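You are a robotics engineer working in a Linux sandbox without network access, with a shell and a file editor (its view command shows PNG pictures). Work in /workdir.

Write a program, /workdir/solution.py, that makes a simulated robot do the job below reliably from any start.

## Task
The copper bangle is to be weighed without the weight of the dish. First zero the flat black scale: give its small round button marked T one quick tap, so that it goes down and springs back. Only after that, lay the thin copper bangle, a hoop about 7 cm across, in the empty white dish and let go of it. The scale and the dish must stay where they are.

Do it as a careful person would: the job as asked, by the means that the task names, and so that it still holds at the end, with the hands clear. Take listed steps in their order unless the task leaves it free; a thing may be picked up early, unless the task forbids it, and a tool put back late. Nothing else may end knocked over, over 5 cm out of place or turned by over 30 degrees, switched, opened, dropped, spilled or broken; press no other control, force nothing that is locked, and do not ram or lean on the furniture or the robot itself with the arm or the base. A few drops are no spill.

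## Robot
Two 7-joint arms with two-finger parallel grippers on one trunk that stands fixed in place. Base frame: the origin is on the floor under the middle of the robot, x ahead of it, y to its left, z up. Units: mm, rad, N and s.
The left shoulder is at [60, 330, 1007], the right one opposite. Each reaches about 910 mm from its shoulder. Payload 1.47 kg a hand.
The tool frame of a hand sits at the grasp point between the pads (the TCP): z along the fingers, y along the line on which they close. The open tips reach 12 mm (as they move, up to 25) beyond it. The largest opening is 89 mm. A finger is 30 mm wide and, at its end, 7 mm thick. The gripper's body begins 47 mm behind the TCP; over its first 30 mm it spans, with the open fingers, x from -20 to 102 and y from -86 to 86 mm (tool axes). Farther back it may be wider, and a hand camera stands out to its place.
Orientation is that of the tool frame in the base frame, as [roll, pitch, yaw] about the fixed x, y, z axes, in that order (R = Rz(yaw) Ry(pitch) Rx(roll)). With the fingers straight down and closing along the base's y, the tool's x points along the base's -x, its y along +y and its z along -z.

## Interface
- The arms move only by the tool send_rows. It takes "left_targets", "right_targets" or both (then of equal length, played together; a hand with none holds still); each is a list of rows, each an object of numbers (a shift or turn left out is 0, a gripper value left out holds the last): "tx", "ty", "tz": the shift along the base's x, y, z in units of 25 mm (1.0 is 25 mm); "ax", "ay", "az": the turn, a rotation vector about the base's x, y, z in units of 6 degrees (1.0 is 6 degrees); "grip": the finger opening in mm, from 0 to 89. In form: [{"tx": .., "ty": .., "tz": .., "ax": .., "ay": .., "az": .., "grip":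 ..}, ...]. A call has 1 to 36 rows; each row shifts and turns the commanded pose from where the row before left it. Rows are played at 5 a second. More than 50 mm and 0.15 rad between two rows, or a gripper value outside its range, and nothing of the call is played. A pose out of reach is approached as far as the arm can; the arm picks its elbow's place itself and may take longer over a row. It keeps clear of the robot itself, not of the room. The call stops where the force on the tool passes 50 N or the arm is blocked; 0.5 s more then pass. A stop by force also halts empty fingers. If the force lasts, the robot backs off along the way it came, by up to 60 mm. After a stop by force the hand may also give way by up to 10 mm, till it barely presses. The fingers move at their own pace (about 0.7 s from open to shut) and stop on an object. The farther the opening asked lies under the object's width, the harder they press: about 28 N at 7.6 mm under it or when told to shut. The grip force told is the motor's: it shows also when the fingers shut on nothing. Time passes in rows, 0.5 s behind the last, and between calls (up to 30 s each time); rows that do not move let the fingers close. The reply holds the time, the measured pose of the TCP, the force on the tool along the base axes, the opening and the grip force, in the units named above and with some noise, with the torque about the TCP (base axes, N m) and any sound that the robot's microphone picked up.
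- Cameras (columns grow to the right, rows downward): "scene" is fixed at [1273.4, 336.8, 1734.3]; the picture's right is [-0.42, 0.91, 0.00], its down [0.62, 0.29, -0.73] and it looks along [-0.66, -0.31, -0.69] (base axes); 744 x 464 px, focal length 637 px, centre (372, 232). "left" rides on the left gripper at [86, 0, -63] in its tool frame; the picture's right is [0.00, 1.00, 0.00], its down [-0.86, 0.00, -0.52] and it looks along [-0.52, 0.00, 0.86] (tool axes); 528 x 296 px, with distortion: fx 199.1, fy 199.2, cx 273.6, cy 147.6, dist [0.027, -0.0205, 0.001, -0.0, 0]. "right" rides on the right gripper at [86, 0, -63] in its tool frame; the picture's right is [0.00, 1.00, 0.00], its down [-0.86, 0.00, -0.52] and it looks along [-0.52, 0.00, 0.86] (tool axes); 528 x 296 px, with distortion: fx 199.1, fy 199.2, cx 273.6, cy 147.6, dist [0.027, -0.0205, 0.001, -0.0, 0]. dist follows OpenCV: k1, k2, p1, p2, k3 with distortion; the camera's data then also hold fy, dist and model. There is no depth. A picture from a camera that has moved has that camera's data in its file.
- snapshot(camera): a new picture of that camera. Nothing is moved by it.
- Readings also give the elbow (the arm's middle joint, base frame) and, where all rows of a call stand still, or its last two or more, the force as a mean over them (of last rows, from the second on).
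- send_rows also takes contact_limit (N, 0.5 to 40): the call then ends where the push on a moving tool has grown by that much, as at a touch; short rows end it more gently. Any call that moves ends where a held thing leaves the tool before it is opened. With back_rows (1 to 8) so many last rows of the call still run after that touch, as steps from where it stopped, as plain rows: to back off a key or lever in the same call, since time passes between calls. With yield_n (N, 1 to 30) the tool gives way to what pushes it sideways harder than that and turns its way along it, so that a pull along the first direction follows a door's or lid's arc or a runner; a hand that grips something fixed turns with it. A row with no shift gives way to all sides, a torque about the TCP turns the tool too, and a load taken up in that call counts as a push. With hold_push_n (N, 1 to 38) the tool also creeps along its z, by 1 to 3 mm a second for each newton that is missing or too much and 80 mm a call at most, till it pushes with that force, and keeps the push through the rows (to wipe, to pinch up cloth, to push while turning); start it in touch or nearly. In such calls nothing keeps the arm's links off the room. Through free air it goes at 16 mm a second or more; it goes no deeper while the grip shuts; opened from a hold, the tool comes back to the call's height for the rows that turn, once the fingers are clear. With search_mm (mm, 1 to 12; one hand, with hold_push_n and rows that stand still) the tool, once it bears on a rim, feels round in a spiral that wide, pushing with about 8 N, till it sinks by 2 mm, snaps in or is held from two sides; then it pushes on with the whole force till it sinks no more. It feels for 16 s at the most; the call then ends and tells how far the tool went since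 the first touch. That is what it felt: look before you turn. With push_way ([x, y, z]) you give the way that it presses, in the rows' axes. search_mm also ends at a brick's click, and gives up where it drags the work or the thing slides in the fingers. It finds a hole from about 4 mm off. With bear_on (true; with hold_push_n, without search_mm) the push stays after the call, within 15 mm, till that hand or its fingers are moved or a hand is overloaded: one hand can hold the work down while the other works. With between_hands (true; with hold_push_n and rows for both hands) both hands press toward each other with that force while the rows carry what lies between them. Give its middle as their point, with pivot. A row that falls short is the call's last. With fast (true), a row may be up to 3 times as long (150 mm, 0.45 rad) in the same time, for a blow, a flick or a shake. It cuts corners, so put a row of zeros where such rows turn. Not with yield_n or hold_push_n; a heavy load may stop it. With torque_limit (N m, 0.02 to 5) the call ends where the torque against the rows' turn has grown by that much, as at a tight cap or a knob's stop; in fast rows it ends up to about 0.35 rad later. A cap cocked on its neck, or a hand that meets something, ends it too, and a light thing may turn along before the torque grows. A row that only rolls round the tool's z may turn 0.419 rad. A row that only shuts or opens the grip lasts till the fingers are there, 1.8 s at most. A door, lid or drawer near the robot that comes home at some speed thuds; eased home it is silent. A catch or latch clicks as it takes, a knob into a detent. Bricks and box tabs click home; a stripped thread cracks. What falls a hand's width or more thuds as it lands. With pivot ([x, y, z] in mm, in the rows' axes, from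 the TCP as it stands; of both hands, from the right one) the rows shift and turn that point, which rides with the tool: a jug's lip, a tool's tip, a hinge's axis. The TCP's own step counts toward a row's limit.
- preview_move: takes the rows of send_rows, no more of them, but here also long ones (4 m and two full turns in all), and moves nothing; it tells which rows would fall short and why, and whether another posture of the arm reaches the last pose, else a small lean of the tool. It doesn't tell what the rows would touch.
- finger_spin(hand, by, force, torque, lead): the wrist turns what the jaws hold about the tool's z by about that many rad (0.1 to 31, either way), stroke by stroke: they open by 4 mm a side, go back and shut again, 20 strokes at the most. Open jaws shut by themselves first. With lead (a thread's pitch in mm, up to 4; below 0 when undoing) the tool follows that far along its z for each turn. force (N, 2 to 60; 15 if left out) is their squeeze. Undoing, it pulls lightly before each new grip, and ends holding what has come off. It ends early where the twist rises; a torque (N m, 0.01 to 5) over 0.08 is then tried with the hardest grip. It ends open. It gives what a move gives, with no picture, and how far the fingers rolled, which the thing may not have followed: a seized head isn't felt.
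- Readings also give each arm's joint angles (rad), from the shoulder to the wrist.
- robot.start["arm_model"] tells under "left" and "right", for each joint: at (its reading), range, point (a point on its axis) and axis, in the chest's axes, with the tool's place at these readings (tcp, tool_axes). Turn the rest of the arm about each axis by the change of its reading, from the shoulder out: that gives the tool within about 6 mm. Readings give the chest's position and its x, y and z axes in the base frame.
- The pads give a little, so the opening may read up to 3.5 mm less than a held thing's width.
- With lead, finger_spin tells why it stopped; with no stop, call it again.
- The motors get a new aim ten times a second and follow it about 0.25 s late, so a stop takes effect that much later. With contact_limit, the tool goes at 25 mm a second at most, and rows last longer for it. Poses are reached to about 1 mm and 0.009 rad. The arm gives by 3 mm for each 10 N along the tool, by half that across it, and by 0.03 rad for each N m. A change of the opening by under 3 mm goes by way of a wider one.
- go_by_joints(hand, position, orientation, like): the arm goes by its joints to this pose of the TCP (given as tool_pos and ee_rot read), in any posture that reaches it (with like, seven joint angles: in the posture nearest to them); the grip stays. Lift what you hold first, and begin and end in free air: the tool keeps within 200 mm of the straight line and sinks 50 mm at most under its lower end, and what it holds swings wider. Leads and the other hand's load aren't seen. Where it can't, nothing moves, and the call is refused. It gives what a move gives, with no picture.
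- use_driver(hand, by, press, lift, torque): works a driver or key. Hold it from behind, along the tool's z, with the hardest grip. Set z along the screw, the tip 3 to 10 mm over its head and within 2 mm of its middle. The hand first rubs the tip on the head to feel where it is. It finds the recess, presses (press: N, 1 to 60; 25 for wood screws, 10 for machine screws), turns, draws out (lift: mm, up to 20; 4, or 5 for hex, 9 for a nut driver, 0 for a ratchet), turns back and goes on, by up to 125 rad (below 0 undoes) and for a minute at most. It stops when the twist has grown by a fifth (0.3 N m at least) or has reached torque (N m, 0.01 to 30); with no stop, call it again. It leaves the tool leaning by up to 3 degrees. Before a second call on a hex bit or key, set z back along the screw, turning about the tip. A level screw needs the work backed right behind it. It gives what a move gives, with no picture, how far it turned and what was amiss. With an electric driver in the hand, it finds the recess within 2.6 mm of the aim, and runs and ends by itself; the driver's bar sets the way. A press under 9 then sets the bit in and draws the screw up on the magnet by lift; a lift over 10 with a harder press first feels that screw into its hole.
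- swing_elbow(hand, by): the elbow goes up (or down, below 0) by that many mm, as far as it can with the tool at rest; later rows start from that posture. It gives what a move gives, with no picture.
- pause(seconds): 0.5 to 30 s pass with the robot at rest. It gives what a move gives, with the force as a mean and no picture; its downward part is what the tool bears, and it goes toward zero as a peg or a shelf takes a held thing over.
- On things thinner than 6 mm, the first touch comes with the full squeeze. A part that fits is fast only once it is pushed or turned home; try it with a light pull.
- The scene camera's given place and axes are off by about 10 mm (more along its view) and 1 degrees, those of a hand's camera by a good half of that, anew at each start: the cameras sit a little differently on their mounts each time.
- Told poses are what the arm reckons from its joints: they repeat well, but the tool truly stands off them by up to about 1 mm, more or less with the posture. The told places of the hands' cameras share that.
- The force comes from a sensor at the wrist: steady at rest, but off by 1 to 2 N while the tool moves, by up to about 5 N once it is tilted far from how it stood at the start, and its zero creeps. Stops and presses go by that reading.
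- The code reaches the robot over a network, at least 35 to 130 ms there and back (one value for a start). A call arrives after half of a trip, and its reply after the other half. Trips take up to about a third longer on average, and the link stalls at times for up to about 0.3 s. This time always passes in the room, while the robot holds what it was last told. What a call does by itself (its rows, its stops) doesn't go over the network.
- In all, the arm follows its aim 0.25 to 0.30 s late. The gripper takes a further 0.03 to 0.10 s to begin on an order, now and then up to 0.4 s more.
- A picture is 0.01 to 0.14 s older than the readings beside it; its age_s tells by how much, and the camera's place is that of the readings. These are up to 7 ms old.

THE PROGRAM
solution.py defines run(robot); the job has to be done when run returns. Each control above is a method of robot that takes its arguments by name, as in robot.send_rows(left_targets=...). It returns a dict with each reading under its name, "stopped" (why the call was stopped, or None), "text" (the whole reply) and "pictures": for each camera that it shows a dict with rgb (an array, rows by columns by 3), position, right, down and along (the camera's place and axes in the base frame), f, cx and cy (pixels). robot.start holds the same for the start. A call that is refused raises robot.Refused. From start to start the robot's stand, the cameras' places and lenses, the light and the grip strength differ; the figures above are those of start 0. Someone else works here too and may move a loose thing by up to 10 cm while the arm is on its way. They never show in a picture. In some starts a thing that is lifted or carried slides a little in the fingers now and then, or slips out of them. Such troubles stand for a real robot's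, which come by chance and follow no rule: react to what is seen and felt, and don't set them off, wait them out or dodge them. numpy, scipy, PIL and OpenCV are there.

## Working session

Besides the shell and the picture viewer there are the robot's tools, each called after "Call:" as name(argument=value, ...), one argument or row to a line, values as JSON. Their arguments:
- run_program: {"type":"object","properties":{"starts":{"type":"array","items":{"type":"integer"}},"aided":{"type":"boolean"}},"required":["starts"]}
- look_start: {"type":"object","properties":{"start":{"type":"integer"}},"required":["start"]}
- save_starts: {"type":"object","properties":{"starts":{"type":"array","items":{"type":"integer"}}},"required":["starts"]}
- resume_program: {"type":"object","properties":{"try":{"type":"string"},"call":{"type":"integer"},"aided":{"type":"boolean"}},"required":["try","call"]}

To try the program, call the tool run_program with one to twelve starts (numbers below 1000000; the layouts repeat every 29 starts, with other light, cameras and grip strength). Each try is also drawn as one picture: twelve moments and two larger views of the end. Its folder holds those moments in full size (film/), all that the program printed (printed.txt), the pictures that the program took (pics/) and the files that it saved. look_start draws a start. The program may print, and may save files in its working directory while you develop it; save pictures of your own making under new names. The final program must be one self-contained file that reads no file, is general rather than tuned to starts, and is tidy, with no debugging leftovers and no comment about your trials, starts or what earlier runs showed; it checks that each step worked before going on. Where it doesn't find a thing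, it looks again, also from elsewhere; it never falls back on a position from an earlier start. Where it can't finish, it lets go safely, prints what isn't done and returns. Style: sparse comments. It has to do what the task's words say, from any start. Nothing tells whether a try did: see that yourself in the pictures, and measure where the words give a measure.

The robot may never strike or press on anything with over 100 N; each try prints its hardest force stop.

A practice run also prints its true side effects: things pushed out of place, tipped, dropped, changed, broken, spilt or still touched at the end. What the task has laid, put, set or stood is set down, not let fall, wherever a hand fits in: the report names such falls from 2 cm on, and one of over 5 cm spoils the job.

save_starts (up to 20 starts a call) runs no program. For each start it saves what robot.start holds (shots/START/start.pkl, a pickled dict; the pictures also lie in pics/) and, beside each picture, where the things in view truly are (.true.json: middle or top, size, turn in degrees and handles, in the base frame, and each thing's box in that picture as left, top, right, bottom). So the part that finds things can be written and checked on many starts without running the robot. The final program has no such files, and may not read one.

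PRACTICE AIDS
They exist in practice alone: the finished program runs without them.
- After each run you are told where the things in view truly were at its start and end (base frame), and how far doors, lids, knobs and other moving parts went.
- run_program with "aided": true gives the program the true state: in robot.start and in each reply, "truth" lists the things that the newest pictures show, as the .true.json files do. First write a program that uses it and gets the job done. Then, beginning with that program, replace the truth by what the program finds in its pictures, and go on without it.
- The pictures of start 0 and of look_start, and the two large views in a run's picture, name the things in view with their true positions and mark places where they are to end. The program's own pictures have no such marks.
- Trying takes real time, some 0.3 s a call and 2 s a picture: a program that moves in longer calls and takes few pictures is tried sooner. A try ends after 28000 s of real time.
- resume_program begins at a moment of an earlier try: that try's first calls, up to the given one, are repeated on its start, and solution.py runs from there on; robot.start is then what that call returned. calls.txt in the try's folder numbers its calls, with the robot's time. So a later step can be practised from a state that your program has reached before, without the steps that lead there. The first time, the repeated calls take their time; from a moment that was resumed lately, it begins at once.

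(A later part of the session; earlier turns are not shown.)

```bash
cd /workdir && cat src/b_room.py src/c_hand.py
```

```text
def surface_points(views, centre):
    """Points round a place at which the views agree on some detail, and how well they do."""
    layers = [grid(centre, 85, 1.0, z) for z in centre[2] + np.arange(-24, 46, 2.0)]
    agreements = []
    for points in layers:
        images, valid = map(np.float32, zip(*[detail(v, points, 0.8, 3) for v in views]))
        images *= valid
        count = valid.sum(axis=0)
        energy = np.sum(images ** 2, axis=0)
        shared = (images.sum(axis=0) ** 2 - energy) / np.maximum(count - 1, 1)
        agreements.append(blur(shared * (count >= 3), 2.5) / (blur(energy, 2.5) + 0.002))
    best, level = np.max(agreements, axis=0), np.argmax(agreements, axis=0)
    rows, cols = np.nonzero(best > 0.35)
    return np.array(layers)[level[rows, cols], rows, cols], np.minimum((best[rows, cols] - 0.35) / 0.25, 1)


def pinch_places(hoop, surface):
    """Places along the wire as (cost, point, outward bearing); crowded ones cost more."""
    wire, _, tangents = circle(hoop[:3], hoop[3:], HOOP_RADIUS, 72)
    points, weights = surface
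    apart = np.linalg.norm(points[:, None] - wire[::2], axis=2).min(axis=1) > 8
    points, weights = points[apart], weights[apart]
    places = []
    for point, tangent in zip(wire, tangents):
        outward = bearing(tangent) - 90
        point = point - PINCH_INSET * heading(outward)
        x, y, z = ((points - point) @ yawed(outward)).T
        depth = PINCH_OPENING / 2 + FINGER_THICKNESS + 0.2 * np.clip(z, 0, 35)
        gap = np.hypot(np.maximum(np.abs(x) - depth, 0), np.maximum(np.abs(y) - FINGER_HALF_WIDTH, 0))
        crowd = np.sum(weights * np.exp(-gap / 2.5) * np.clip((z - 4) / 6, 0, 1))
        places.append((crowd + 4 * max(wire[:, 2].max() - point[2] - 8, 0), point, outward))
    return places


def held_outline(hold):
    """A pinched hoop in the tool's frame; a hold is its droop and its twist."""
    pinch = np.array([0, -PINCH_INSET, TIP - 2])
    return circle(pinch + tilted(hold) @ [0, HOOP_RADIUS, 0], hold, HOOP_RADIUS)


def fit_hold(view, tcp, tool, last):
    """How the hoop sits in the fingers now; the last hold if it can't be made out."""
    def outline(p):
        points, outward, tangents = np.array(held_outline(p[:2])) @ tool.T
        return tcp + tool @ p[2:] + points, outward, tangents

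    def fit(tilt):
        return fit_outline([view], outline, np.r_[tilt, 0, 0, 0], copper_line, (8, 5, 3, 2),
                           np.array([30, 30, 3, 1.5, 1.5]))

    hold, support = fit(last)
    if support < 0.6:
        hold, support = max(map(fit, product(range(-30, 91, 15), (-25, 0, 25))), key=lambda f: f[1])
    return hold[:2] if support > 0.4 else last


def underside(hold, tool):
    """The lowest points of the held hoop and of the opening fingers, from the TCP."""
    depth = RELEASE_OPENING / 2 + FINGER_THICKNESS
    fingers = [(x, side * y, z) for x in (-FINGER_HALF_WIDTH, FINGER_HALF_WIDTH) for side in (-1, 1)
               for y, z in ((depth, TIP), (depth + 7, 0))]
    return np.vstack([held_outline(hold)[0][::4] @ tool.T - WIRE_RADIUS * UP, fingers @ tool.T])


def tool_axes(pose):
    """A pose is the TCP, the fingers' yaw and their tilt: six numbers."""
    return tilted(pose[4:]) @ yawed(pose[3]) @ FINGERS_DOWN


def raised(pose, by):
    return np.r_[pose[:3] + by * UP, pose[3:]]


class Unfinished(Exception):
    pass


class Hand:
    def __init__(self, robot, name):
        self.robot, self.name = robot, name
        self.side = 1 if name == "left" else -1
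        self.shoulder = SHOULDER * [1, self.side, 1]
        self.mount = np.zeros(6)
        self.reply = robot.start
        self.aim = self.measured()
        self.free_height = self.aim[2]

    def frame(self):
        return (np.array(self.reply[f"{self.name}_tool_pos"], float),
                Rotation.from_euler("xyz", self.reply[f"{self.name}_ee_rot"]).as_matrix())

    def opening(self):
        return self.reply[f"{self.name}_gripper_width"]

    def holds_wire(self):
        return 3 < self.opening() < RELEASE_OPENING - 1

    def measured(self):
        tcp, tool = self.frame()
        tilt = leaning(bearing(tool[:, 2]), np.degrees(np.arccos(np.clip(-tool[2, 2], -1, 1))))
        return self.pose(tcp, bearing(-tilted(tilt).T @ tool[:, 0]), tilt)

    def away(self, point):
        return bearing(point[:3] - self.shoulder)

    def wrist_turn(self, point, yaw):
        """0 to 360; the wrist can't pass through either end."""
        return self.side * (yaw - self.away(point)) % 360

    def pose(self, point, yaw, tilt=(0, 0)):
        return np.r_[point, self.away(point) + self.side * self.wrist_turn(point, yaw), tilt]

    def spare_reach(self, point, tilt=(0, 0)):
        wrist = point[:3] + tilted(tilt) @ (HAND_LENGTH * UP - WRIST_OFFSET * heading(self.away(point)))
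        return ARM_LENGTH - np.linalg.norm(wrist - self.shoulder)

    def within_reach(self, pose):
        pose = pose.copy()
        for _ in range(4):
            pose[:3] -= max(15 - self.spare_reach(pose, pose[4:]), 0) * heading(self.away(pose))
        return pose

    def send(self, rows, **limits):
        self.reply = self.robot.send_rows(**{f"{self.name}_targets": rows}, **limits)

    def move(self, pose, step=40.0, grip=None, **limits):
        """Go straight to a pose; false if the hand was stopped or fell short."""
        change = pose - self.aim
        turn = abs(change[3]) + np.linalg.norm(change[4:])
        count = int(np.ceil(max(np.linalg.norm(change[:3]) / step, turn / min(8, step / 3), 1)))
        axes = [tool_axes(self.aim + change * k / count) for k in range(count + 1)]
        rows = []
        for before, after in zip(axes, axes[1:]):
            spin = Rotation.from_matrix(after @ before.T).as_rotvec(degrees=True)
            values = np.r_[change[:3] / count / 25, spin / 6].tolist()
            rows.append(dict(zip(("tx", "ty", "tz", "ax", "ay", "az"), values)))
        if grip is not None:
            rows[0]["grip"] = grip
        for first in range(0, count, 36):
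            self.send(rows[first:first + 36], **limits)
            if self.reply["stopped"]:
                break
        tcp, tool = self.frame()
        askew = Rotation.from_matrix(tool @ axes[-1].T).magnitude()
        arrived = not self.reply["stopped"] and np.linalg.norm(tcp - pose[:3]) < 3.5 and askew < 0.04
        self.aim = pose.copy() if arrived else self.measured()
        return arrived

        self.send([{"grip": opening}])

    def travel(self, pose):
        """Go to a pose high over the bench, with the elbow up and the wrist mid-range."""
        safe = min(self.free_height, pose[2])
        if self.aim[2] < safe - 10:
            self.move(self.within_reach(raised(self.aim, safe - self.aim[2])))
        like = [-self.side * np.radians(self.away(pose)), 0.2, 0.0, 1.9, 0.0, 1.2,
                np.radians(self.wrist_turn(pose, pose[3]) - 180)]
        try:
            self.reply = self.robot.go_by_joints(
                hand=self.name, position=pose[:3].tolist(), like=[float(q) for q in like],
                orientation=Rotation.from_matrix(tool_axes(pose)).as_euler("xyz").tolist())
            self.aim = self.measured()
        except self.robot.Refused:
            self.move(pose)

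    def park(self):
        point = np.array([400.0, 400.0 * self.side, self.free_height])
        if np.linalg.norm(self.aim[:3] - point) > 10:
            self.travel(self.pose(point, self.away(point) + 45 * self.side))

    def picture(self):
        view = View(self.robot.snapshot(camera=self.name)["pictures"][self.name], self.mount)
        view.hide_fingers(*self.frame(), self.opening())
        return view

    def viewpoint(self, target, distance, turn, slant, lean):
        yaw = self.away(target) + self.side * turn
        pose = np.r_[target, yaw, leaning(yaw, lean)]
        pose[:3] += tilted(leaning(yaw, slant)) @ (distance * UP) - tool_axes(pose) @ CAMERA_AT
        return self.within_reach(pose)

    def first_look(self, target, distance):
        self.travel(self.viewpoint(target, distance, *SURVEY[0]))
        return self.picture()

    def look(self, target, distance, angles):
        self.move(self.viewpoint(target, distance, *angles), grip=0.0)
        return self.picture()

    def survey(self, target, distance):
        return [self.look(target, distance, angles) for angles in SURVEY]

    def tap(self, top):
        """Press and back off within one call; returns the tip's lowest height if it clicked."""
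        if not self.move(np.r_[top + (TIP + 16) * UP, self.aim[3:]], step=10, contact_limit=6):
            return None
        self.send([{"tz": -4 / 25}] * 7 + [{"tz": 30 / 25}], contact_limit=3, back_rows=1)
        self.aim = self.measured()
        return self.aim[2] - 30 - TIP if "click" in self.reply["text"] else None

    def pinch(self, point):
        """Lower the open fingers round the wire till they bear on what it lies on, and shut them."""
        level = np.r_[point + TIP * UP, self.aim[3:]]
        if not self.move(raised(level, 8), step=3, contact_limit=4):
            return False
        if not self.move(raised(level, -9), step=1, contact_limit=4):
            # Fingers that don't bear on the ground ride up over the round wire.
            self.move(raised(self.aim, -1))
        self.set_grip(0.0)
        return self.holds_wire()

    def release(self):
        """Open a little, then draw the fingers out along their length."""
        tool = tool_axes(self.aim)
        self.move(self.aim + np.r_[tool[:2, 1], 1, 0, 0, 0], grip=RELEASE_OPENING)
        self.move(self.aim - np.r_[60 * tool[:, 2], 0, 0, 0], step=10)

    def laying_pose(self, hold, rim):
        """The pose in reach that holds the hoop lowest in the dish, just clear of it."""
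        away = self.away(rim)
        options = []
        for lean in range(-30, 41):
            pose = self.pose(rim, away - 90, leaning(away, lean))
            tool = tool_axes(pose)
            centre = tool @ held_outline(hold)[0].mean(axis=0)
            points = underside(hold, tool) - centre
            for offset in np.arange(-12, 13, 1.0)[:, None] * heading(away):
                radii = np.linalg.norm((points + offset)[:, :2], axis=1)
                ground = np.interp(radii, [DISH_FLAT, DISH_RADIUS - 2], [0, DISH_DEPTH])
                height = np.max(ground - points[:, 2]) + 2
                tcp = rim + offset + (height - DISH_DEPTH) * UP - centre
                options.append((height, np.r_[tcp, pose[3:]]))
        for _, pose in sorted(options, key=lambda option: option[0]):
            if self.spare_reach(raised(pose, 30), pose[4:]) > 5:
                return pose
        raise Unfinished("the dish is out of reach")
```

```bash
cd /workdir && cat src/d_job.py src/z_dev.py; cat lg.sh
```

```text
class Job:
    def __init__(self, robot):
        self.robot = robot
        self.hands = [Hand(robot, "left"), Hand(robot, "right")]
        self.scale = self.rim = None
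        self.zeroed = False
        self.picked_at = {}
        self.missed = []

    def use(self, hand):
        for other in self.hands:
            if other is not hand:
                other.park()
        return hand

    def overviews(self):
        """Pictures of the bench from ever new places."""
        for x, y, turn in ((450, 200, 30), (500, 480, 60), (550, 0, 100)):
            for hand in self.hands:
                hand.park()
            yield View(self.robot.snapshot(camera="scene")["pictures"]["scene"])
            for hand in self.hands:
                point = np.array([x, hand.side * y, hand.free_height], float)
                self.use(hand).travel(hand.pose(point, hand.away(point) + hand.side * turn))
                yield hand.picture()

    def find_scale(self):
        """Find and measure the scale; returns the hand for its button and the button's top."""
        yaws = np.arange(-180, 180, 10.0)
        for overview in self.overviews():
            for score, guess in search_scale([overview], (600, 0), 560, np.arange(600, 950, 25.0), yaws, 7.0):
                hand = max(self.hands, key=lambda h: h.spare_reach(on_scale(guess, BUTTON_AT)))
                if score < 0.55 or hand.spare_reach(on_scale(guess, BUTTON_AT)) < -50:
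                    continue
                first = self.use(hand).first_look(guess[:3], max(260, hand.free_height + 50 - guess[2]))
                heights = guess[2] + np.arange(-96, 97, 12.0)
                scale, support = fit_scale([first], search_scale([first], guess, 160, heights, yaws, 5.0)[0][1])
                if support < 0.55:
                    continue
                views = hand.survey(on_scale(scale, BUTTON_AT / 3), 220)
                scale, support = fit_scale(views, scale, (20, 14, 10, 6, 4, 3), mount=hand.mount)
                button = find_button(views, scale)
                if support > 0.6 and button is not None:
                    self.scale = scale
                    return hand, button
                hand.mount[:] = 0
        raise Unfinished("the scale wasn't found")

    def shows_zero(self, hand):
        """Whether the display shows a single digit; None if it can't be read."""
        for angles in reversed(SURVEY):
            view = hand.look(on_scale(self.scale, BUTTON_AT / 2), 200, angles)
            scale, support = fit_scale([view], self.scale)
            length = text_length(view, scale) if support > 0.5 else None
            if length is not None:
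                return length < ONE_DIGIT
        return None

    def zero_scale(self):
        for _ in range(3):
            hand, button = self.find_scale()
            if not hand.move(hand.pose(button + 80 * UP, hand.away(button) + 45 * hand.side), grip=0.0):
                continue
            scale, support = fit_scale([hand.picture()], self.scale, slack=(40, 40, 0.5, 15))
            if support < 0.45 or np.linalg.norm(on_scale(scale, BUTTON_AT) - button) > 7:
                continue
            clicked_at = hand.tap(button)
            hand.move(raised(hand.aim, 40))
            zero = self.shows_zero(hand)
            if zero or (zero is None and clicked_at):
                self.zeroed = True
                # The pressed button is flush with the top, and the touch tells its height best.
                self.scale[2] = clicked_at or self.scale[2]
                self.rim = on_scale(self.scale, RIM_AT)
                return
        raise Unfinished("the display didn't go to zero")

    def hoop_guesses(self, near, level):
        if near is not None:
            yield np.r_[near[:2], level]
        for overview in self.overviews():
            for score, hoop in search_hoop([overview], (600, 0), 560, level + np.array([0.0, 12.0, 24.0])):
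                if score > 0.62:
                    yield np.r_[hoop[:2], level]

    def find_hoop(self, near):
        """Find and measure the bangle; returns the hand for it, the hoop and the views of it."""
        level = self.scale[2] - SCALE_HEIGHT + 6
        heights = level + np.arange(-9, 46, 3.0)
        tilts = [(0, 0)] + [leaning(toward, angle) for angle in (12, 24, 38) for toward in range(0, 360, 30)]
        for guess in self.hoop_guesses(near, level):
            hand = max(self.hands, key=lambda h: min(h.spare_reach(guess) - 40, h.spare_reach(self.rim) + 150))
            if hand.spare_reach(guess) < -50:
                continue
            first = self.use(hand).first_look(guess, 260)
            score, hoop = search_hoop([first], guess, 120, heights[::2], tilts)[0]
            if score < 0.7:
                continue
            target = np.r_[hoop[:2], level]
            views = [first] + hand.survey(target, 175)
            if not calibrate(views, target):
                continue
            hoop, support = fit_hoop(views, search_hoop(views, target, 50, heights, tilts)[0][1])
            if support > 0.55:
                return hand, hoop, views
        raise Unfinished("the bangle wasn't found")

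    def in_dish(self, hoop):
        return (np.linalg.norm(hoop[:2] - self.rim[:2]) < DISH_RADIUS - HOOP_RADIUS
                and self.rim[2] - DISH_DEPTH - 4 < hoop[2] < self.rim[2] - 3)

    def pick(self, hand, hoop, views):
        def cost(place):
            crowd, point, outward = place
            awkward = (hand.spare_reach(point + 70 * UP) < 5
                       or not 12 < hand.wrist_turn(point, outward + 90) < 348)
            return crowd + 1e6 * awkward + sum(150 * (np.linalg.norm(point - p) < 16) for p in self.missed)

        _, point, outward = min(pinch_places(hoop, surface_points(views, hoop[:3])), key=cost)
        over = hand.pose(np.r_[point[:2], hoop[2] + 75], outward + 90)
        if not hand.move(over, grip=PINCH_OPENING):
            self.missed.append(point)
            return False
        now, support = fit_hoop([hand.picture()], hoop, slack=(20, 20, 0.2, 0.2, 0.2))
        if support < 0.4 or np.linalg.norm(now[:2] - hoop[:2]) > 4:
            return False
        if hand.pinch(point):
            self.picked_at[hand] = hand.aim.copy()
            return True
        self.missed.append(point)
        hand.set_grip(PINCH_OPENING)
        hand.move(np.r_[hand.aim[:2], over[2], hand.aim[3:]], step=10)
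        return False

    def see_dish(self, view):
        rim, support = locate_dish([view], self.rim, 110)
        if support > 0.5:
            self.rim[:2] = rim[:2]
        return support > 0.5

    def carry(self, hand):
        """Bring the held hoop over the dish, low and in stages; returns where to lay it, or None."""
        def clearing(pose):
            return raised(pose, self.rim[2] + 12 - pose[2] - underside(hold, tool_axes(pose))[:, 2].min())

        hold = np.zeros(2)
        hand.move(raised(hand.aim, max(clearing(hand.aim)[2] - hand.aim[2], 30)), step=12)
        for _ in range(10):
            if not hand.holds_wire():
                return None
            view = hand.picture()
            hold = fit_hold(view, *hand.frame(), hold)
            near = np.linalg.norm(hand.aim[:2] - self.rim[:2]) < 160
            seen = near and self.see_dish(view)
            goal = hand.laying_pose(hold, self.rim)
            distance = np.linalg.norm(goal[:2] - hand.aim[:2])
            if distance < 4 and seen:
                return goal
            if clearing(hand.aim)[2] > hand.aim[2] + 5:
                hand.move(clearing(hand.aim), step=12)
            if distance < 4:
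                goal[:3] -= 70 * heading(hand.away(goal))
            hand.move(clearing(hand.aim + (goal - hand.aim) / np.ceil(distance / 130 + 1e-3)), step=22)
        raise Unfinished("the dish wasn't found")

    def lay(self, hand, goal):
        if not (hand.move(raised(goal, 8), step=3, contact_limit=3) and hand.move(goal, step=1, contact_limit=1.2)):
            hand.move(raised(hand.aim, 1.5))
        hand.release()
        del self.picked_at[hand]

    def sees_it_laid(self, hand):
        view = hand.picture()
        self.see_dish(view)
        level = self.rim[2:] - DISH_DEPTH + WIRE_RADIUS
        hoop, support = fit_hoop([view], search_hoop([view], self.rim, 30, level)[0][1], slack=(20, 20, 0.3, 1, 1))
        return support > 0.5 and self.in_dish(hoop)

    def weigh_bangle(self):
        near = None
        for _ in range(8):
            hand, hoop, views = self.find_hoop(near)
            if self.in_dish(hoop):
                return
            near = hoop[:3]
            if not self.pick(hand, hoop, views):
                continue
            goal = self.carry(hand)
            near = hand.aim[:3] + HOOP_RADIUS * tool_axes(hand.aim)[:, 1]
            if goal is None:
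                del self.picked_at[hand]
                continue
            self.lay(hand, goal)
            if self.sees_it_laid(hand):
                return
        raise Unfinished("the bangle couldn't be brought there")

    def clear_away(self):
        """Set down what is still held where it was taken from, and draw both hands back."""
        for hand, pose in self.picked_at.items():
            if hand.holds_wire():
                hand.move(raised(pose, max(hand.aim[2] - pose[2], 50)), step=22)
                hand.move(raised(pose, 2), step=2, contact_limit=3)
                hand.release()
        for hand in self.hands:
            hand.park()


def run(robot):
    job = Job(robot)
    try:
        job.zero_scale()
        job.weigh_bangle()
        print("The scale is zeroed and the bangle lies in the dish.")
    except (Unfinished, robot.Refused) as reason:
        undone = "laying the bangle in the dish" if job.zeroed else "zeroing the scale and laying the bangle"
        print(f"Not done: {undone} ({reason}).")
    try:
        job.clear_away()
    except robot.Refused as reason:
        print(f"Not done: drawing the hands back ({reason}).")


# ---- development hooks ----
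import pickle as _pk, time as _tm
np.set_printoptions(precision=1, suppress=True, linewidth=200)
_LOG = open('log.txt', 'w'); _SH = []
def _log(*a): _LOG.write(' '.join(map(str, a)) + '\n'); _LOG.flush()
def _fmt(r):
    if isinstance(r, (tuple, list)): return '(' + ' '.join(_fmt(x) for x in r[:3]) + ')'
    if isinstance(r, (float, np.floating)): return '%.2f' % r
    return str(r)
def _wrap(owner, name, extra=None):
    f = owner[name] if isinstance(owner, dict) else getattr(owner, name)
    def g(*a, **k):
        t = _tm.process_time(); r = f(*a, **k)
        _log(' ', name, _fmt(r)[:230], extra(a, k) if extra else '', '%.1fs' % (_tm.process_time() - t)); return r
    owner.__setitem__(name, g) if isinstance(owner, dict) else setattr(owner, name, g)
for _n in 'search_scale search_hoop fit_hoop locate_dish text_length find_button fit_hold'.split(): _wrap(globals(), _n)
for _n in 'calibrate fit_scale'.split(): _wrap(globals(), _n, lambda a, k: 'mount %s' % a[0][0].mount)
for _n in 'laying_pose pinch tap'.split(): _wrap(Hand, _n, lambda a, k: a[1] if len(a) == 2 else '')
for _n in 'pick sees_it_laid shows_zero'.split(): _wrap(Job, _n)
class _Spy:
    def __init__(s, r): s.r = r; s.start = r.start; s.Refused = r.Refused; s.last = r.start; s.n = 0
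    def __getattr__(s, name):
        def f(**k):
            s.n += 1
            try: r = getattr(s.r, name)(**k)
            except s.Refused as e: _log(s.n, name, 'REFUSED', e); raise
            if name == 'snapshot':
                c = k['camera']; tr = [t for t in r.get('truth') or [] if 'centre' in t]
                _SH.append(dict(cam=c, pic=r['pictures'][c], truth=tr, read={a: b for a, b in s.last.items() if a not in ('pictures', 'truth', 'arm_model')}))
                _log(s.n, 'snap', len(_SH) - 1, c, [(t['name'][:13], t['centre'], t.get('tilt')) for t in tr if t['name'] in ('copper bangle', 'trinket dish')])
                return r
            s.last = r; h = k.get('hand') or ('left' if 'left_targets' in k else 'right')
            extra = [l[:130] for l in r['text'].split('\n') if not l.startswith(('t:', 'left_', 'right_', 'chest', 'left joints', 'right joints'))]
            _log(s.n, name[:2], h[0], r['t'], r[h + '_tool_pos'], r[h + '_force'], r[h + '_gripper_width'], extra or '')
            return r
        return f
_run = run
def run(robot):
    try: _run(_Spy(robot))
    finally: _pk.dump(_SH, open('shots.pkl', 'wb'))
#!/bin/bash
for d in runs/$1_*; do echo "== $d $(cat $d/printed.txt | tail -1 | cut -c1-100)"; grep -E "${2:-tap|calibrate|pinch|fit_hoop|sees_it|REFUSED|left the|thud|short}" $d/log.txt | cut -c1-${3:-120} | sed 's/ [0-9.]*s$//' | tr '\n' '|'; echo; done
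```

```bash
cd /workdir && ls runs | tail -25 && ls runs/010_9848 && cat runs/010_9848/log.txt | cut -c1-200
```

```text
007_start3
007_start6
007_start7
007_start8
007_start9
008_start13
008_start14
009_start15
009_start16
009_start17
009_start18
009_start19
009_start20
009_start21
009_start22
010_start1040
010_start10949
010_start2141
010_start3242
010_start4343
010_start5444
010_start6545
010_start7646
010_start8747
010_start9848ls: cannot access 'runs/010_9848': No such file or directory
```

```bash
cd /workdir && ls runs/010_start9848 && cat runs/010_start9848/log.txt | cut -c1-200; ./lg.sh 010
```

```text
calls.txt
film
film.png
log.txt
pics
printed.txt
shots.pkl
solution.py
1 go l 1.9 [399.8, 400.3, 1046.8] [-0.5, -0.5, -0.4] 88.8 
2 go r 4.7 [399.5, -399.8, 984.7] [0.0, 0.0, 0.0] 88.8 
3 snap 0 scene []
  search_scale ((0.83 [ 635. -168.  800.    0.]) (0.55 [ 530. -315.  675.    0.]) (0.47 [ 453. -350.  625.  -90.]))  1.5s
4 go r 11.5 [637.2, -176.3, 974.1] [0.0, -0.2, -0.2] 88.8 
5 snap 1 right []
  search_scale ((0.82 [ 625. -168.  764.    0.]) (0.36 [670. -18. 848.   0.]) (0.26 [500. -63. 704.  90.]))  0.5s
  fit_scale ([ 623.1 -169.9  762.2   -0.5] 0.82) mount [0. 0. 0. 0. 0. 0.] 0.0s
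6 se r 13.5 [593.3, -182.7, 899.1] [0.0, -0.1, -0.1] 0.0 
7 snap 2 right []
8 se r 16.5 [584.2, -187.2, 893.3] [0.2, -0.1, 0.0] 0.0 
9 snap 3 right []
10 se r 19.6 [593.2, -191.2, 915.7] [0.0, 0.1, -0.2] 0.0 
11 snap 4 right []
12 se r 22.8 [601.3, -196.0, 893.0] [0.0, 0.1, -0.2] 0.0 
13 snap 5 right []
  fit_scale ([ 620.6 -169.6  765.2   -0.4] 0.99) mount [ 1.1 -5.  -0.8 -1.3  0.2  0.1] 0.3s
  find_button [ 535.8 -224.5  768.2]  0.0s
14 se r 24.6 [535.9, -226.3, 849.2] [0.1, -0.1, -0.1] 0.0 
15 snap 6 right []
  fit_scale ([ 620.7 -169.5  765.7   -0.6] 0.88) mount [ 1.1 -5.  -0.8 -1.3  0.2  0.1] 0.0s
16 se r 27.0 [535.9, -225.4, 808.4] [-0.1, -0.1, 0.2] 0.0 
17 se r 29.6 [535.1, -226.1, 822.0] [-0.1, -0.7, -0.2] 0.0 ['a touch in row 6; it went on from row 8', 'heard: click']
  tap 767.50 [ 535.8 -224.5  768.2] 0.0s
18 se r 30.6 [535.5, -225.9, 862.6] [-0.1, 0.1, 0.0] 0.0 
19 se r 32.0 [588.7, -207.1, 877.0] [0.1, -0.1, 0.1] 0.0 
20 snap 7 right []
  fit_scale ([ 620.9 -169.8  765.3   -0.4] 0.93) mount [ 1.1 -5.  -0.8 -1.3  0.2  0.1] 0.0s
  text_length 28.50  0.0s
  shows_zero True  0.1s
21 se r 33.4 [589.0, -207.3, 986.1] [0.2, 0.0, 0.2] 0.0 
22 go r 35.4 [399.9, -400.3, 984.9] [-0.1, 0.1, 0.1] 0.0 
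23 snap 8 scene []
  search_hoop ((0.96 [544.  242.  767.5   0.    0. ]) (0.57 [622.  116.  755.5   0.    0. ]) (0.53 [524.  104.  767.5   0.    0. ]))  0.6s
24 go l 41.4 [545.4, 250.1, 929.7] [-0.3, -0.2, 0.0] 88.8 
25 snap 9 left []
  search_hoop ((0.99 [542.  258.  758.5   6.  -10.4]) (0.86 [536.  144.  758.5  38.    0. ]) (0.75 [600.  148.  776.5  32.9 -19. ]))  0.3s
26 se l 43.0 [539.9, 238.3, 849.5] [0.0, -0.4, -0.1] 0.0 
27 snap 10 left []
28 se l 46.0 [521.9, 253.7, 840.4] [0.1, 0.0, -0.4] 0.0 
29 snap 11 left []
30 se l 49.3 [532.0, 276.7, 866.0] [0.2, -0.4, 0.3] 0.0 
31 snap 12 left []
32 se l 52.4 [556.5, 275.0, 840.9] [0.3, -0.2, -0.4] 0.0 
33 snap 13 left []
  calibrate True mount [ 3.6  5.3  1.1 -0.   0.3  0.1] 0.4s
  search_hoop ((0.91 [548.  250.  752.5  -6.   10.4]) (0.33 [514.  306.  755.5 -32.9 -19. ]) (0.30 [574.  278.  773.5 -32.9  19. ]))  0.2s
  fit_hoop ([546.2 249.5 753.9   0.3   0.6] 0.91)  0.2s
34 se l 55.8 [575.6, 234.1, 827.6] [0.3, -0.3, 0.0] 20.0 
35 snap 14 left []
  fit_hoop ([546.1 249.5 753.9   0.3   0.7] 0.94)  0.0s
36 se l 60.4 [576.5, 233.1, 784.7] [0.1, -0.1, -0.4] 20.0 
37 se l 62.7 [576.9, 233.4, 778.3] [0.3, -0.1, 0.5] 20.0 ["stopped in row 9 (left hand): the force on the tool changed by as much as was asked; the commanded pose now lies on the row's line"]
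38 se l 63.6 [577.0, 233.4, 778.2] [-0.1, 0.3, 2.2] 20.0 
39 se l 64.8 [576.9, 233.5, 778.0] [-0.1, 0.5, 2.8] 8.7 
  pinch True [575.2 232.8 753.4] 0.0s
  pick True  0.6s
40 se l 66.4 [576.6, 233.4, 827.1] [0.5, -0.4, -0.3] 8.7 
41 snap 15 left []
  fit_hold [-1.8  2.7]  0.1s
  laying_pose [ 630.3 -154.2  803.4  229.7   -5.2   -6.1]  0.1s
42 se l 68.7 [589.8, 136.9, 828.9] [0.4, 0.1, -0.3] 8.7 
43 snap 16 left []
  fit_hold [-2.6  3.5]  0.0s
  laying_pose [ 630.4 -154.2  803.3  229.7   -5.2   -6.1]  0.1s
44 se l 71.0 [602.5, 38.8, 829.1] [0.2, 0.0, -0.2] 8.7 
45 snap 17 left []
  fit_hold [-1.1  4.1]  0.1s
  laying_pose [ 630.3 -154.1  803.5  229.7   -5.2   -6.1]  0.0s
46 se l 73.2 [615.8, -55.8, 828.4] [0.1, -0.2, -0.1] 8.7 
47 snap 18 left []
  fit_hold [-2.   4.4]  0.0s
  locate_dish ([ 649.3 -168.7  787.5] 0.96)  0.0s
  laying_pose [ 631.  -153.2  803.4  229.8   -5.2   -6.1]  0.1s
48 se l 75.5 [631.0, -152.1, 826.6] [0.5, 0.0, -0.2] 8.7 
49 snap 19 left []
  fit_hold [-1.4  3.3]  0.1s
  locate_dish ([ 648.3 -169.3  787.3] 0.98)  0.1s
  laying_pose [ 630.  -153.7  803.5  229.7   -5.2   -6.1]  0.1s
50 se l 77.6 [629.1, -153.1, 810.3] [0.2, -0.3, -0.2] 8.7 
51 se l 79.8 [629.0, -153.0, 802.6] [0.1, -0.4, -0.8] 8.7 
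52 se l 81.4 [629.3, -154.1, 804.5] [0.6, -1.0, 2.5] 13.6 
53 se l 84.0 [622.6, -148.1, 863.2] [-0.1, -0.2, -0.3] 13.6 
54 snap 20 left []
  locate_dish ([ 648.5 -169.   787.6] 1.00)  0.0s
  search_hoop ((0.87 [ 648.5 -171.   777.5    0.     0. ]) (0.17 [ 624.5 -139.   777.5    0.     0. ]) (0.16 [ 670.5 -199.   777.5    0.     0. ]))  0.0s
  fit_hoop ([ 649.1 -170.5  777.4    0.9   -1.2] 0.93)  0.0s
  sees_it_laid True  0.1s
55 se l 86.7 [577.8, -110.7, 1044.8] [0.4, 0.0, 0.0] 13.6 
56 go l 92.6 [400.3, 399.9, 1046.7] [0.0, -0.1, 0.1] 13.6 bash: ./lg.sh: Permission denied
```

View /workdir/runs/010_start9848/film.png

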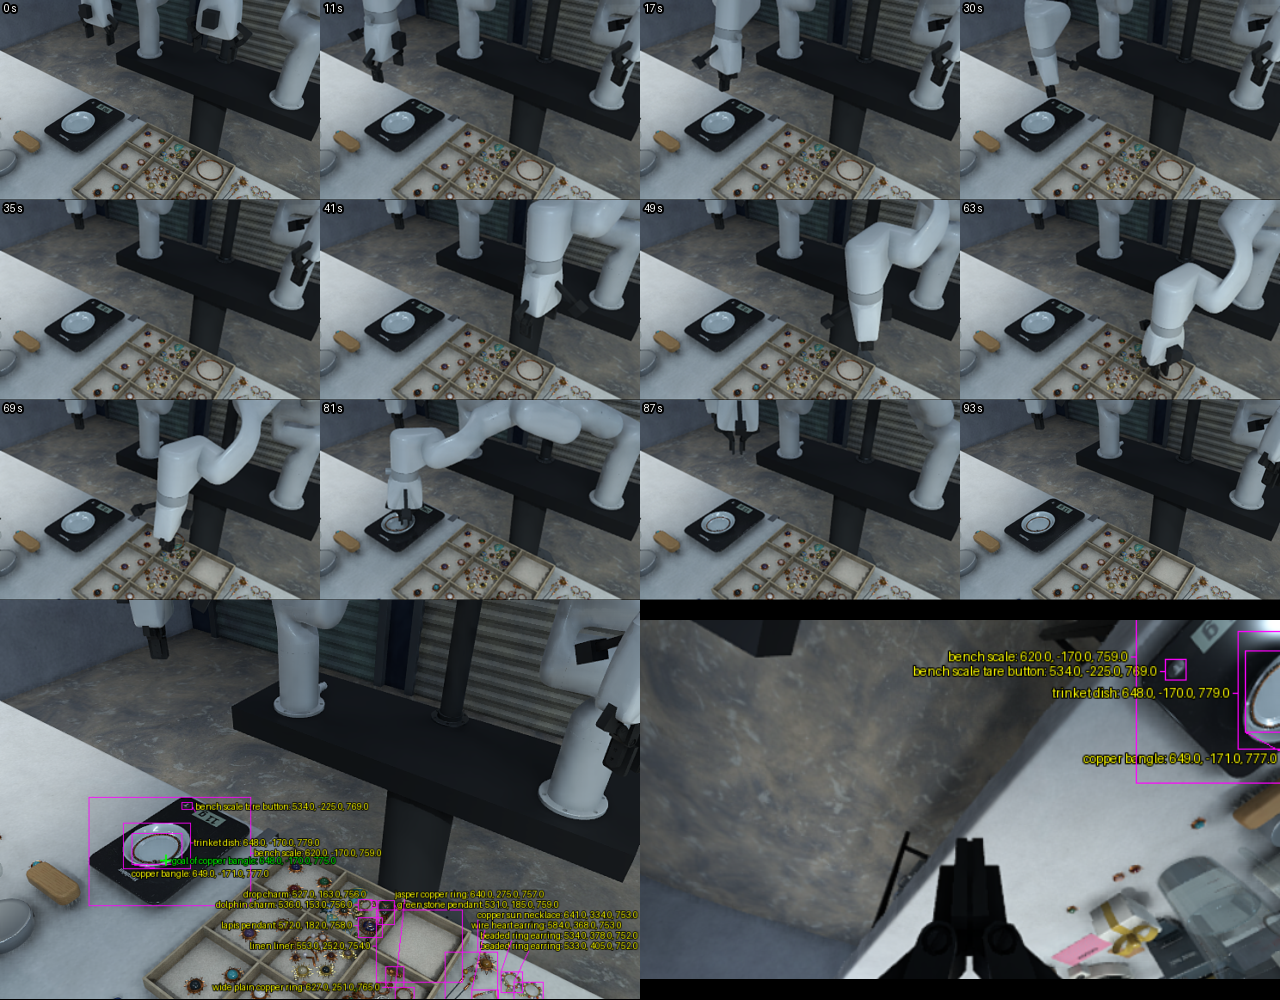

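```bash
cd /workdir && bash lg.sh 010 'tap|pinch|sees_it|REFUSED|left the|thud|short|text_len'
```

```text
== runs/010_start1040 The scale is zeroed and the bangle lies in the dish.
  tap 767.50 [ 584.7 -223.6  767. ]|  text_length 28.50 |  pinch True [625.7 265.8 754.5]|  sees_it_laid True |
== runs/010_start10949 The scale is zeroed and the bangle lies in the dish.
  tap 767.90 [ 585.8 -175.3  765.8]|  text_length 29.00 |  pinch True [626.6 316.7 756. ]|  sees_it_laid True |
== runs/010_start2141 The scale is zeroed and the bangle lies in the dish.
  tap 767.80 [ 584.4 -225.5  767. ]|  text_length 29.00 |  pinch True [627.3 266.9 754.9]|  sees_it_laid True |
== runs/010_start3242 The scale is zeroed and the bangle lies in the dish.
  tap 769.10 [ 536.6 -224.3  770.5]|  text_length 28.50 |  pinch True [575.3 268.8 755.6]|  sees_it_laid True |
== runs/010_start4343 The scale is zeroed and the bangle lies in the dish.
  tap 767.40 [ 585.6 -225.3  769. ]|  text_length 28.50 |  pinch True [626.5 264.4 754. ]|  sees_it_laid True |
== runs/010_start5444 The scale is zeroed and the bangle lies in the dish.
  tap 768.20 [ 535.5 -224.4  768.9]|  text_length 28.50 |  pinch True [576.5 267.  755.4]|  sees_it_laid True |
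== runs/010_start6545 The scale is zeroed and the bangle lies in the dish.
  tap 767.90 [ 584.2 -224.5  768.1]|  text_length 28.50 |  pinch True [627.1 266.7 755.9]|  sees_it_laid True |
== runs/010_start7646 The scale is zeroed and the bangle lies in the dish.
  tap 768.20 [ 536.  -224.7  767.6]|  text_length 29.00 |  pinch True [575.7 265.6 756.7]|  sees_it_laid True |
== runs/010_start8747 The scale is zeroed and the bangle lies in the dish.
  tap 768.10 [ 585.7 -225.1  768.2]|  text_length 28.50 |  pinch True [625.5 265.9 754.7]|  sees_it_laid True |
== runs/010_start9848 The scale is zeroed and the bangle lies in the dish.
  tap 767.50 [ 535.8 -224.5  768.2]|  text_length 28.50 |  pinch True [575.2 232.8 753.4]|  sees_it_laid True |
```

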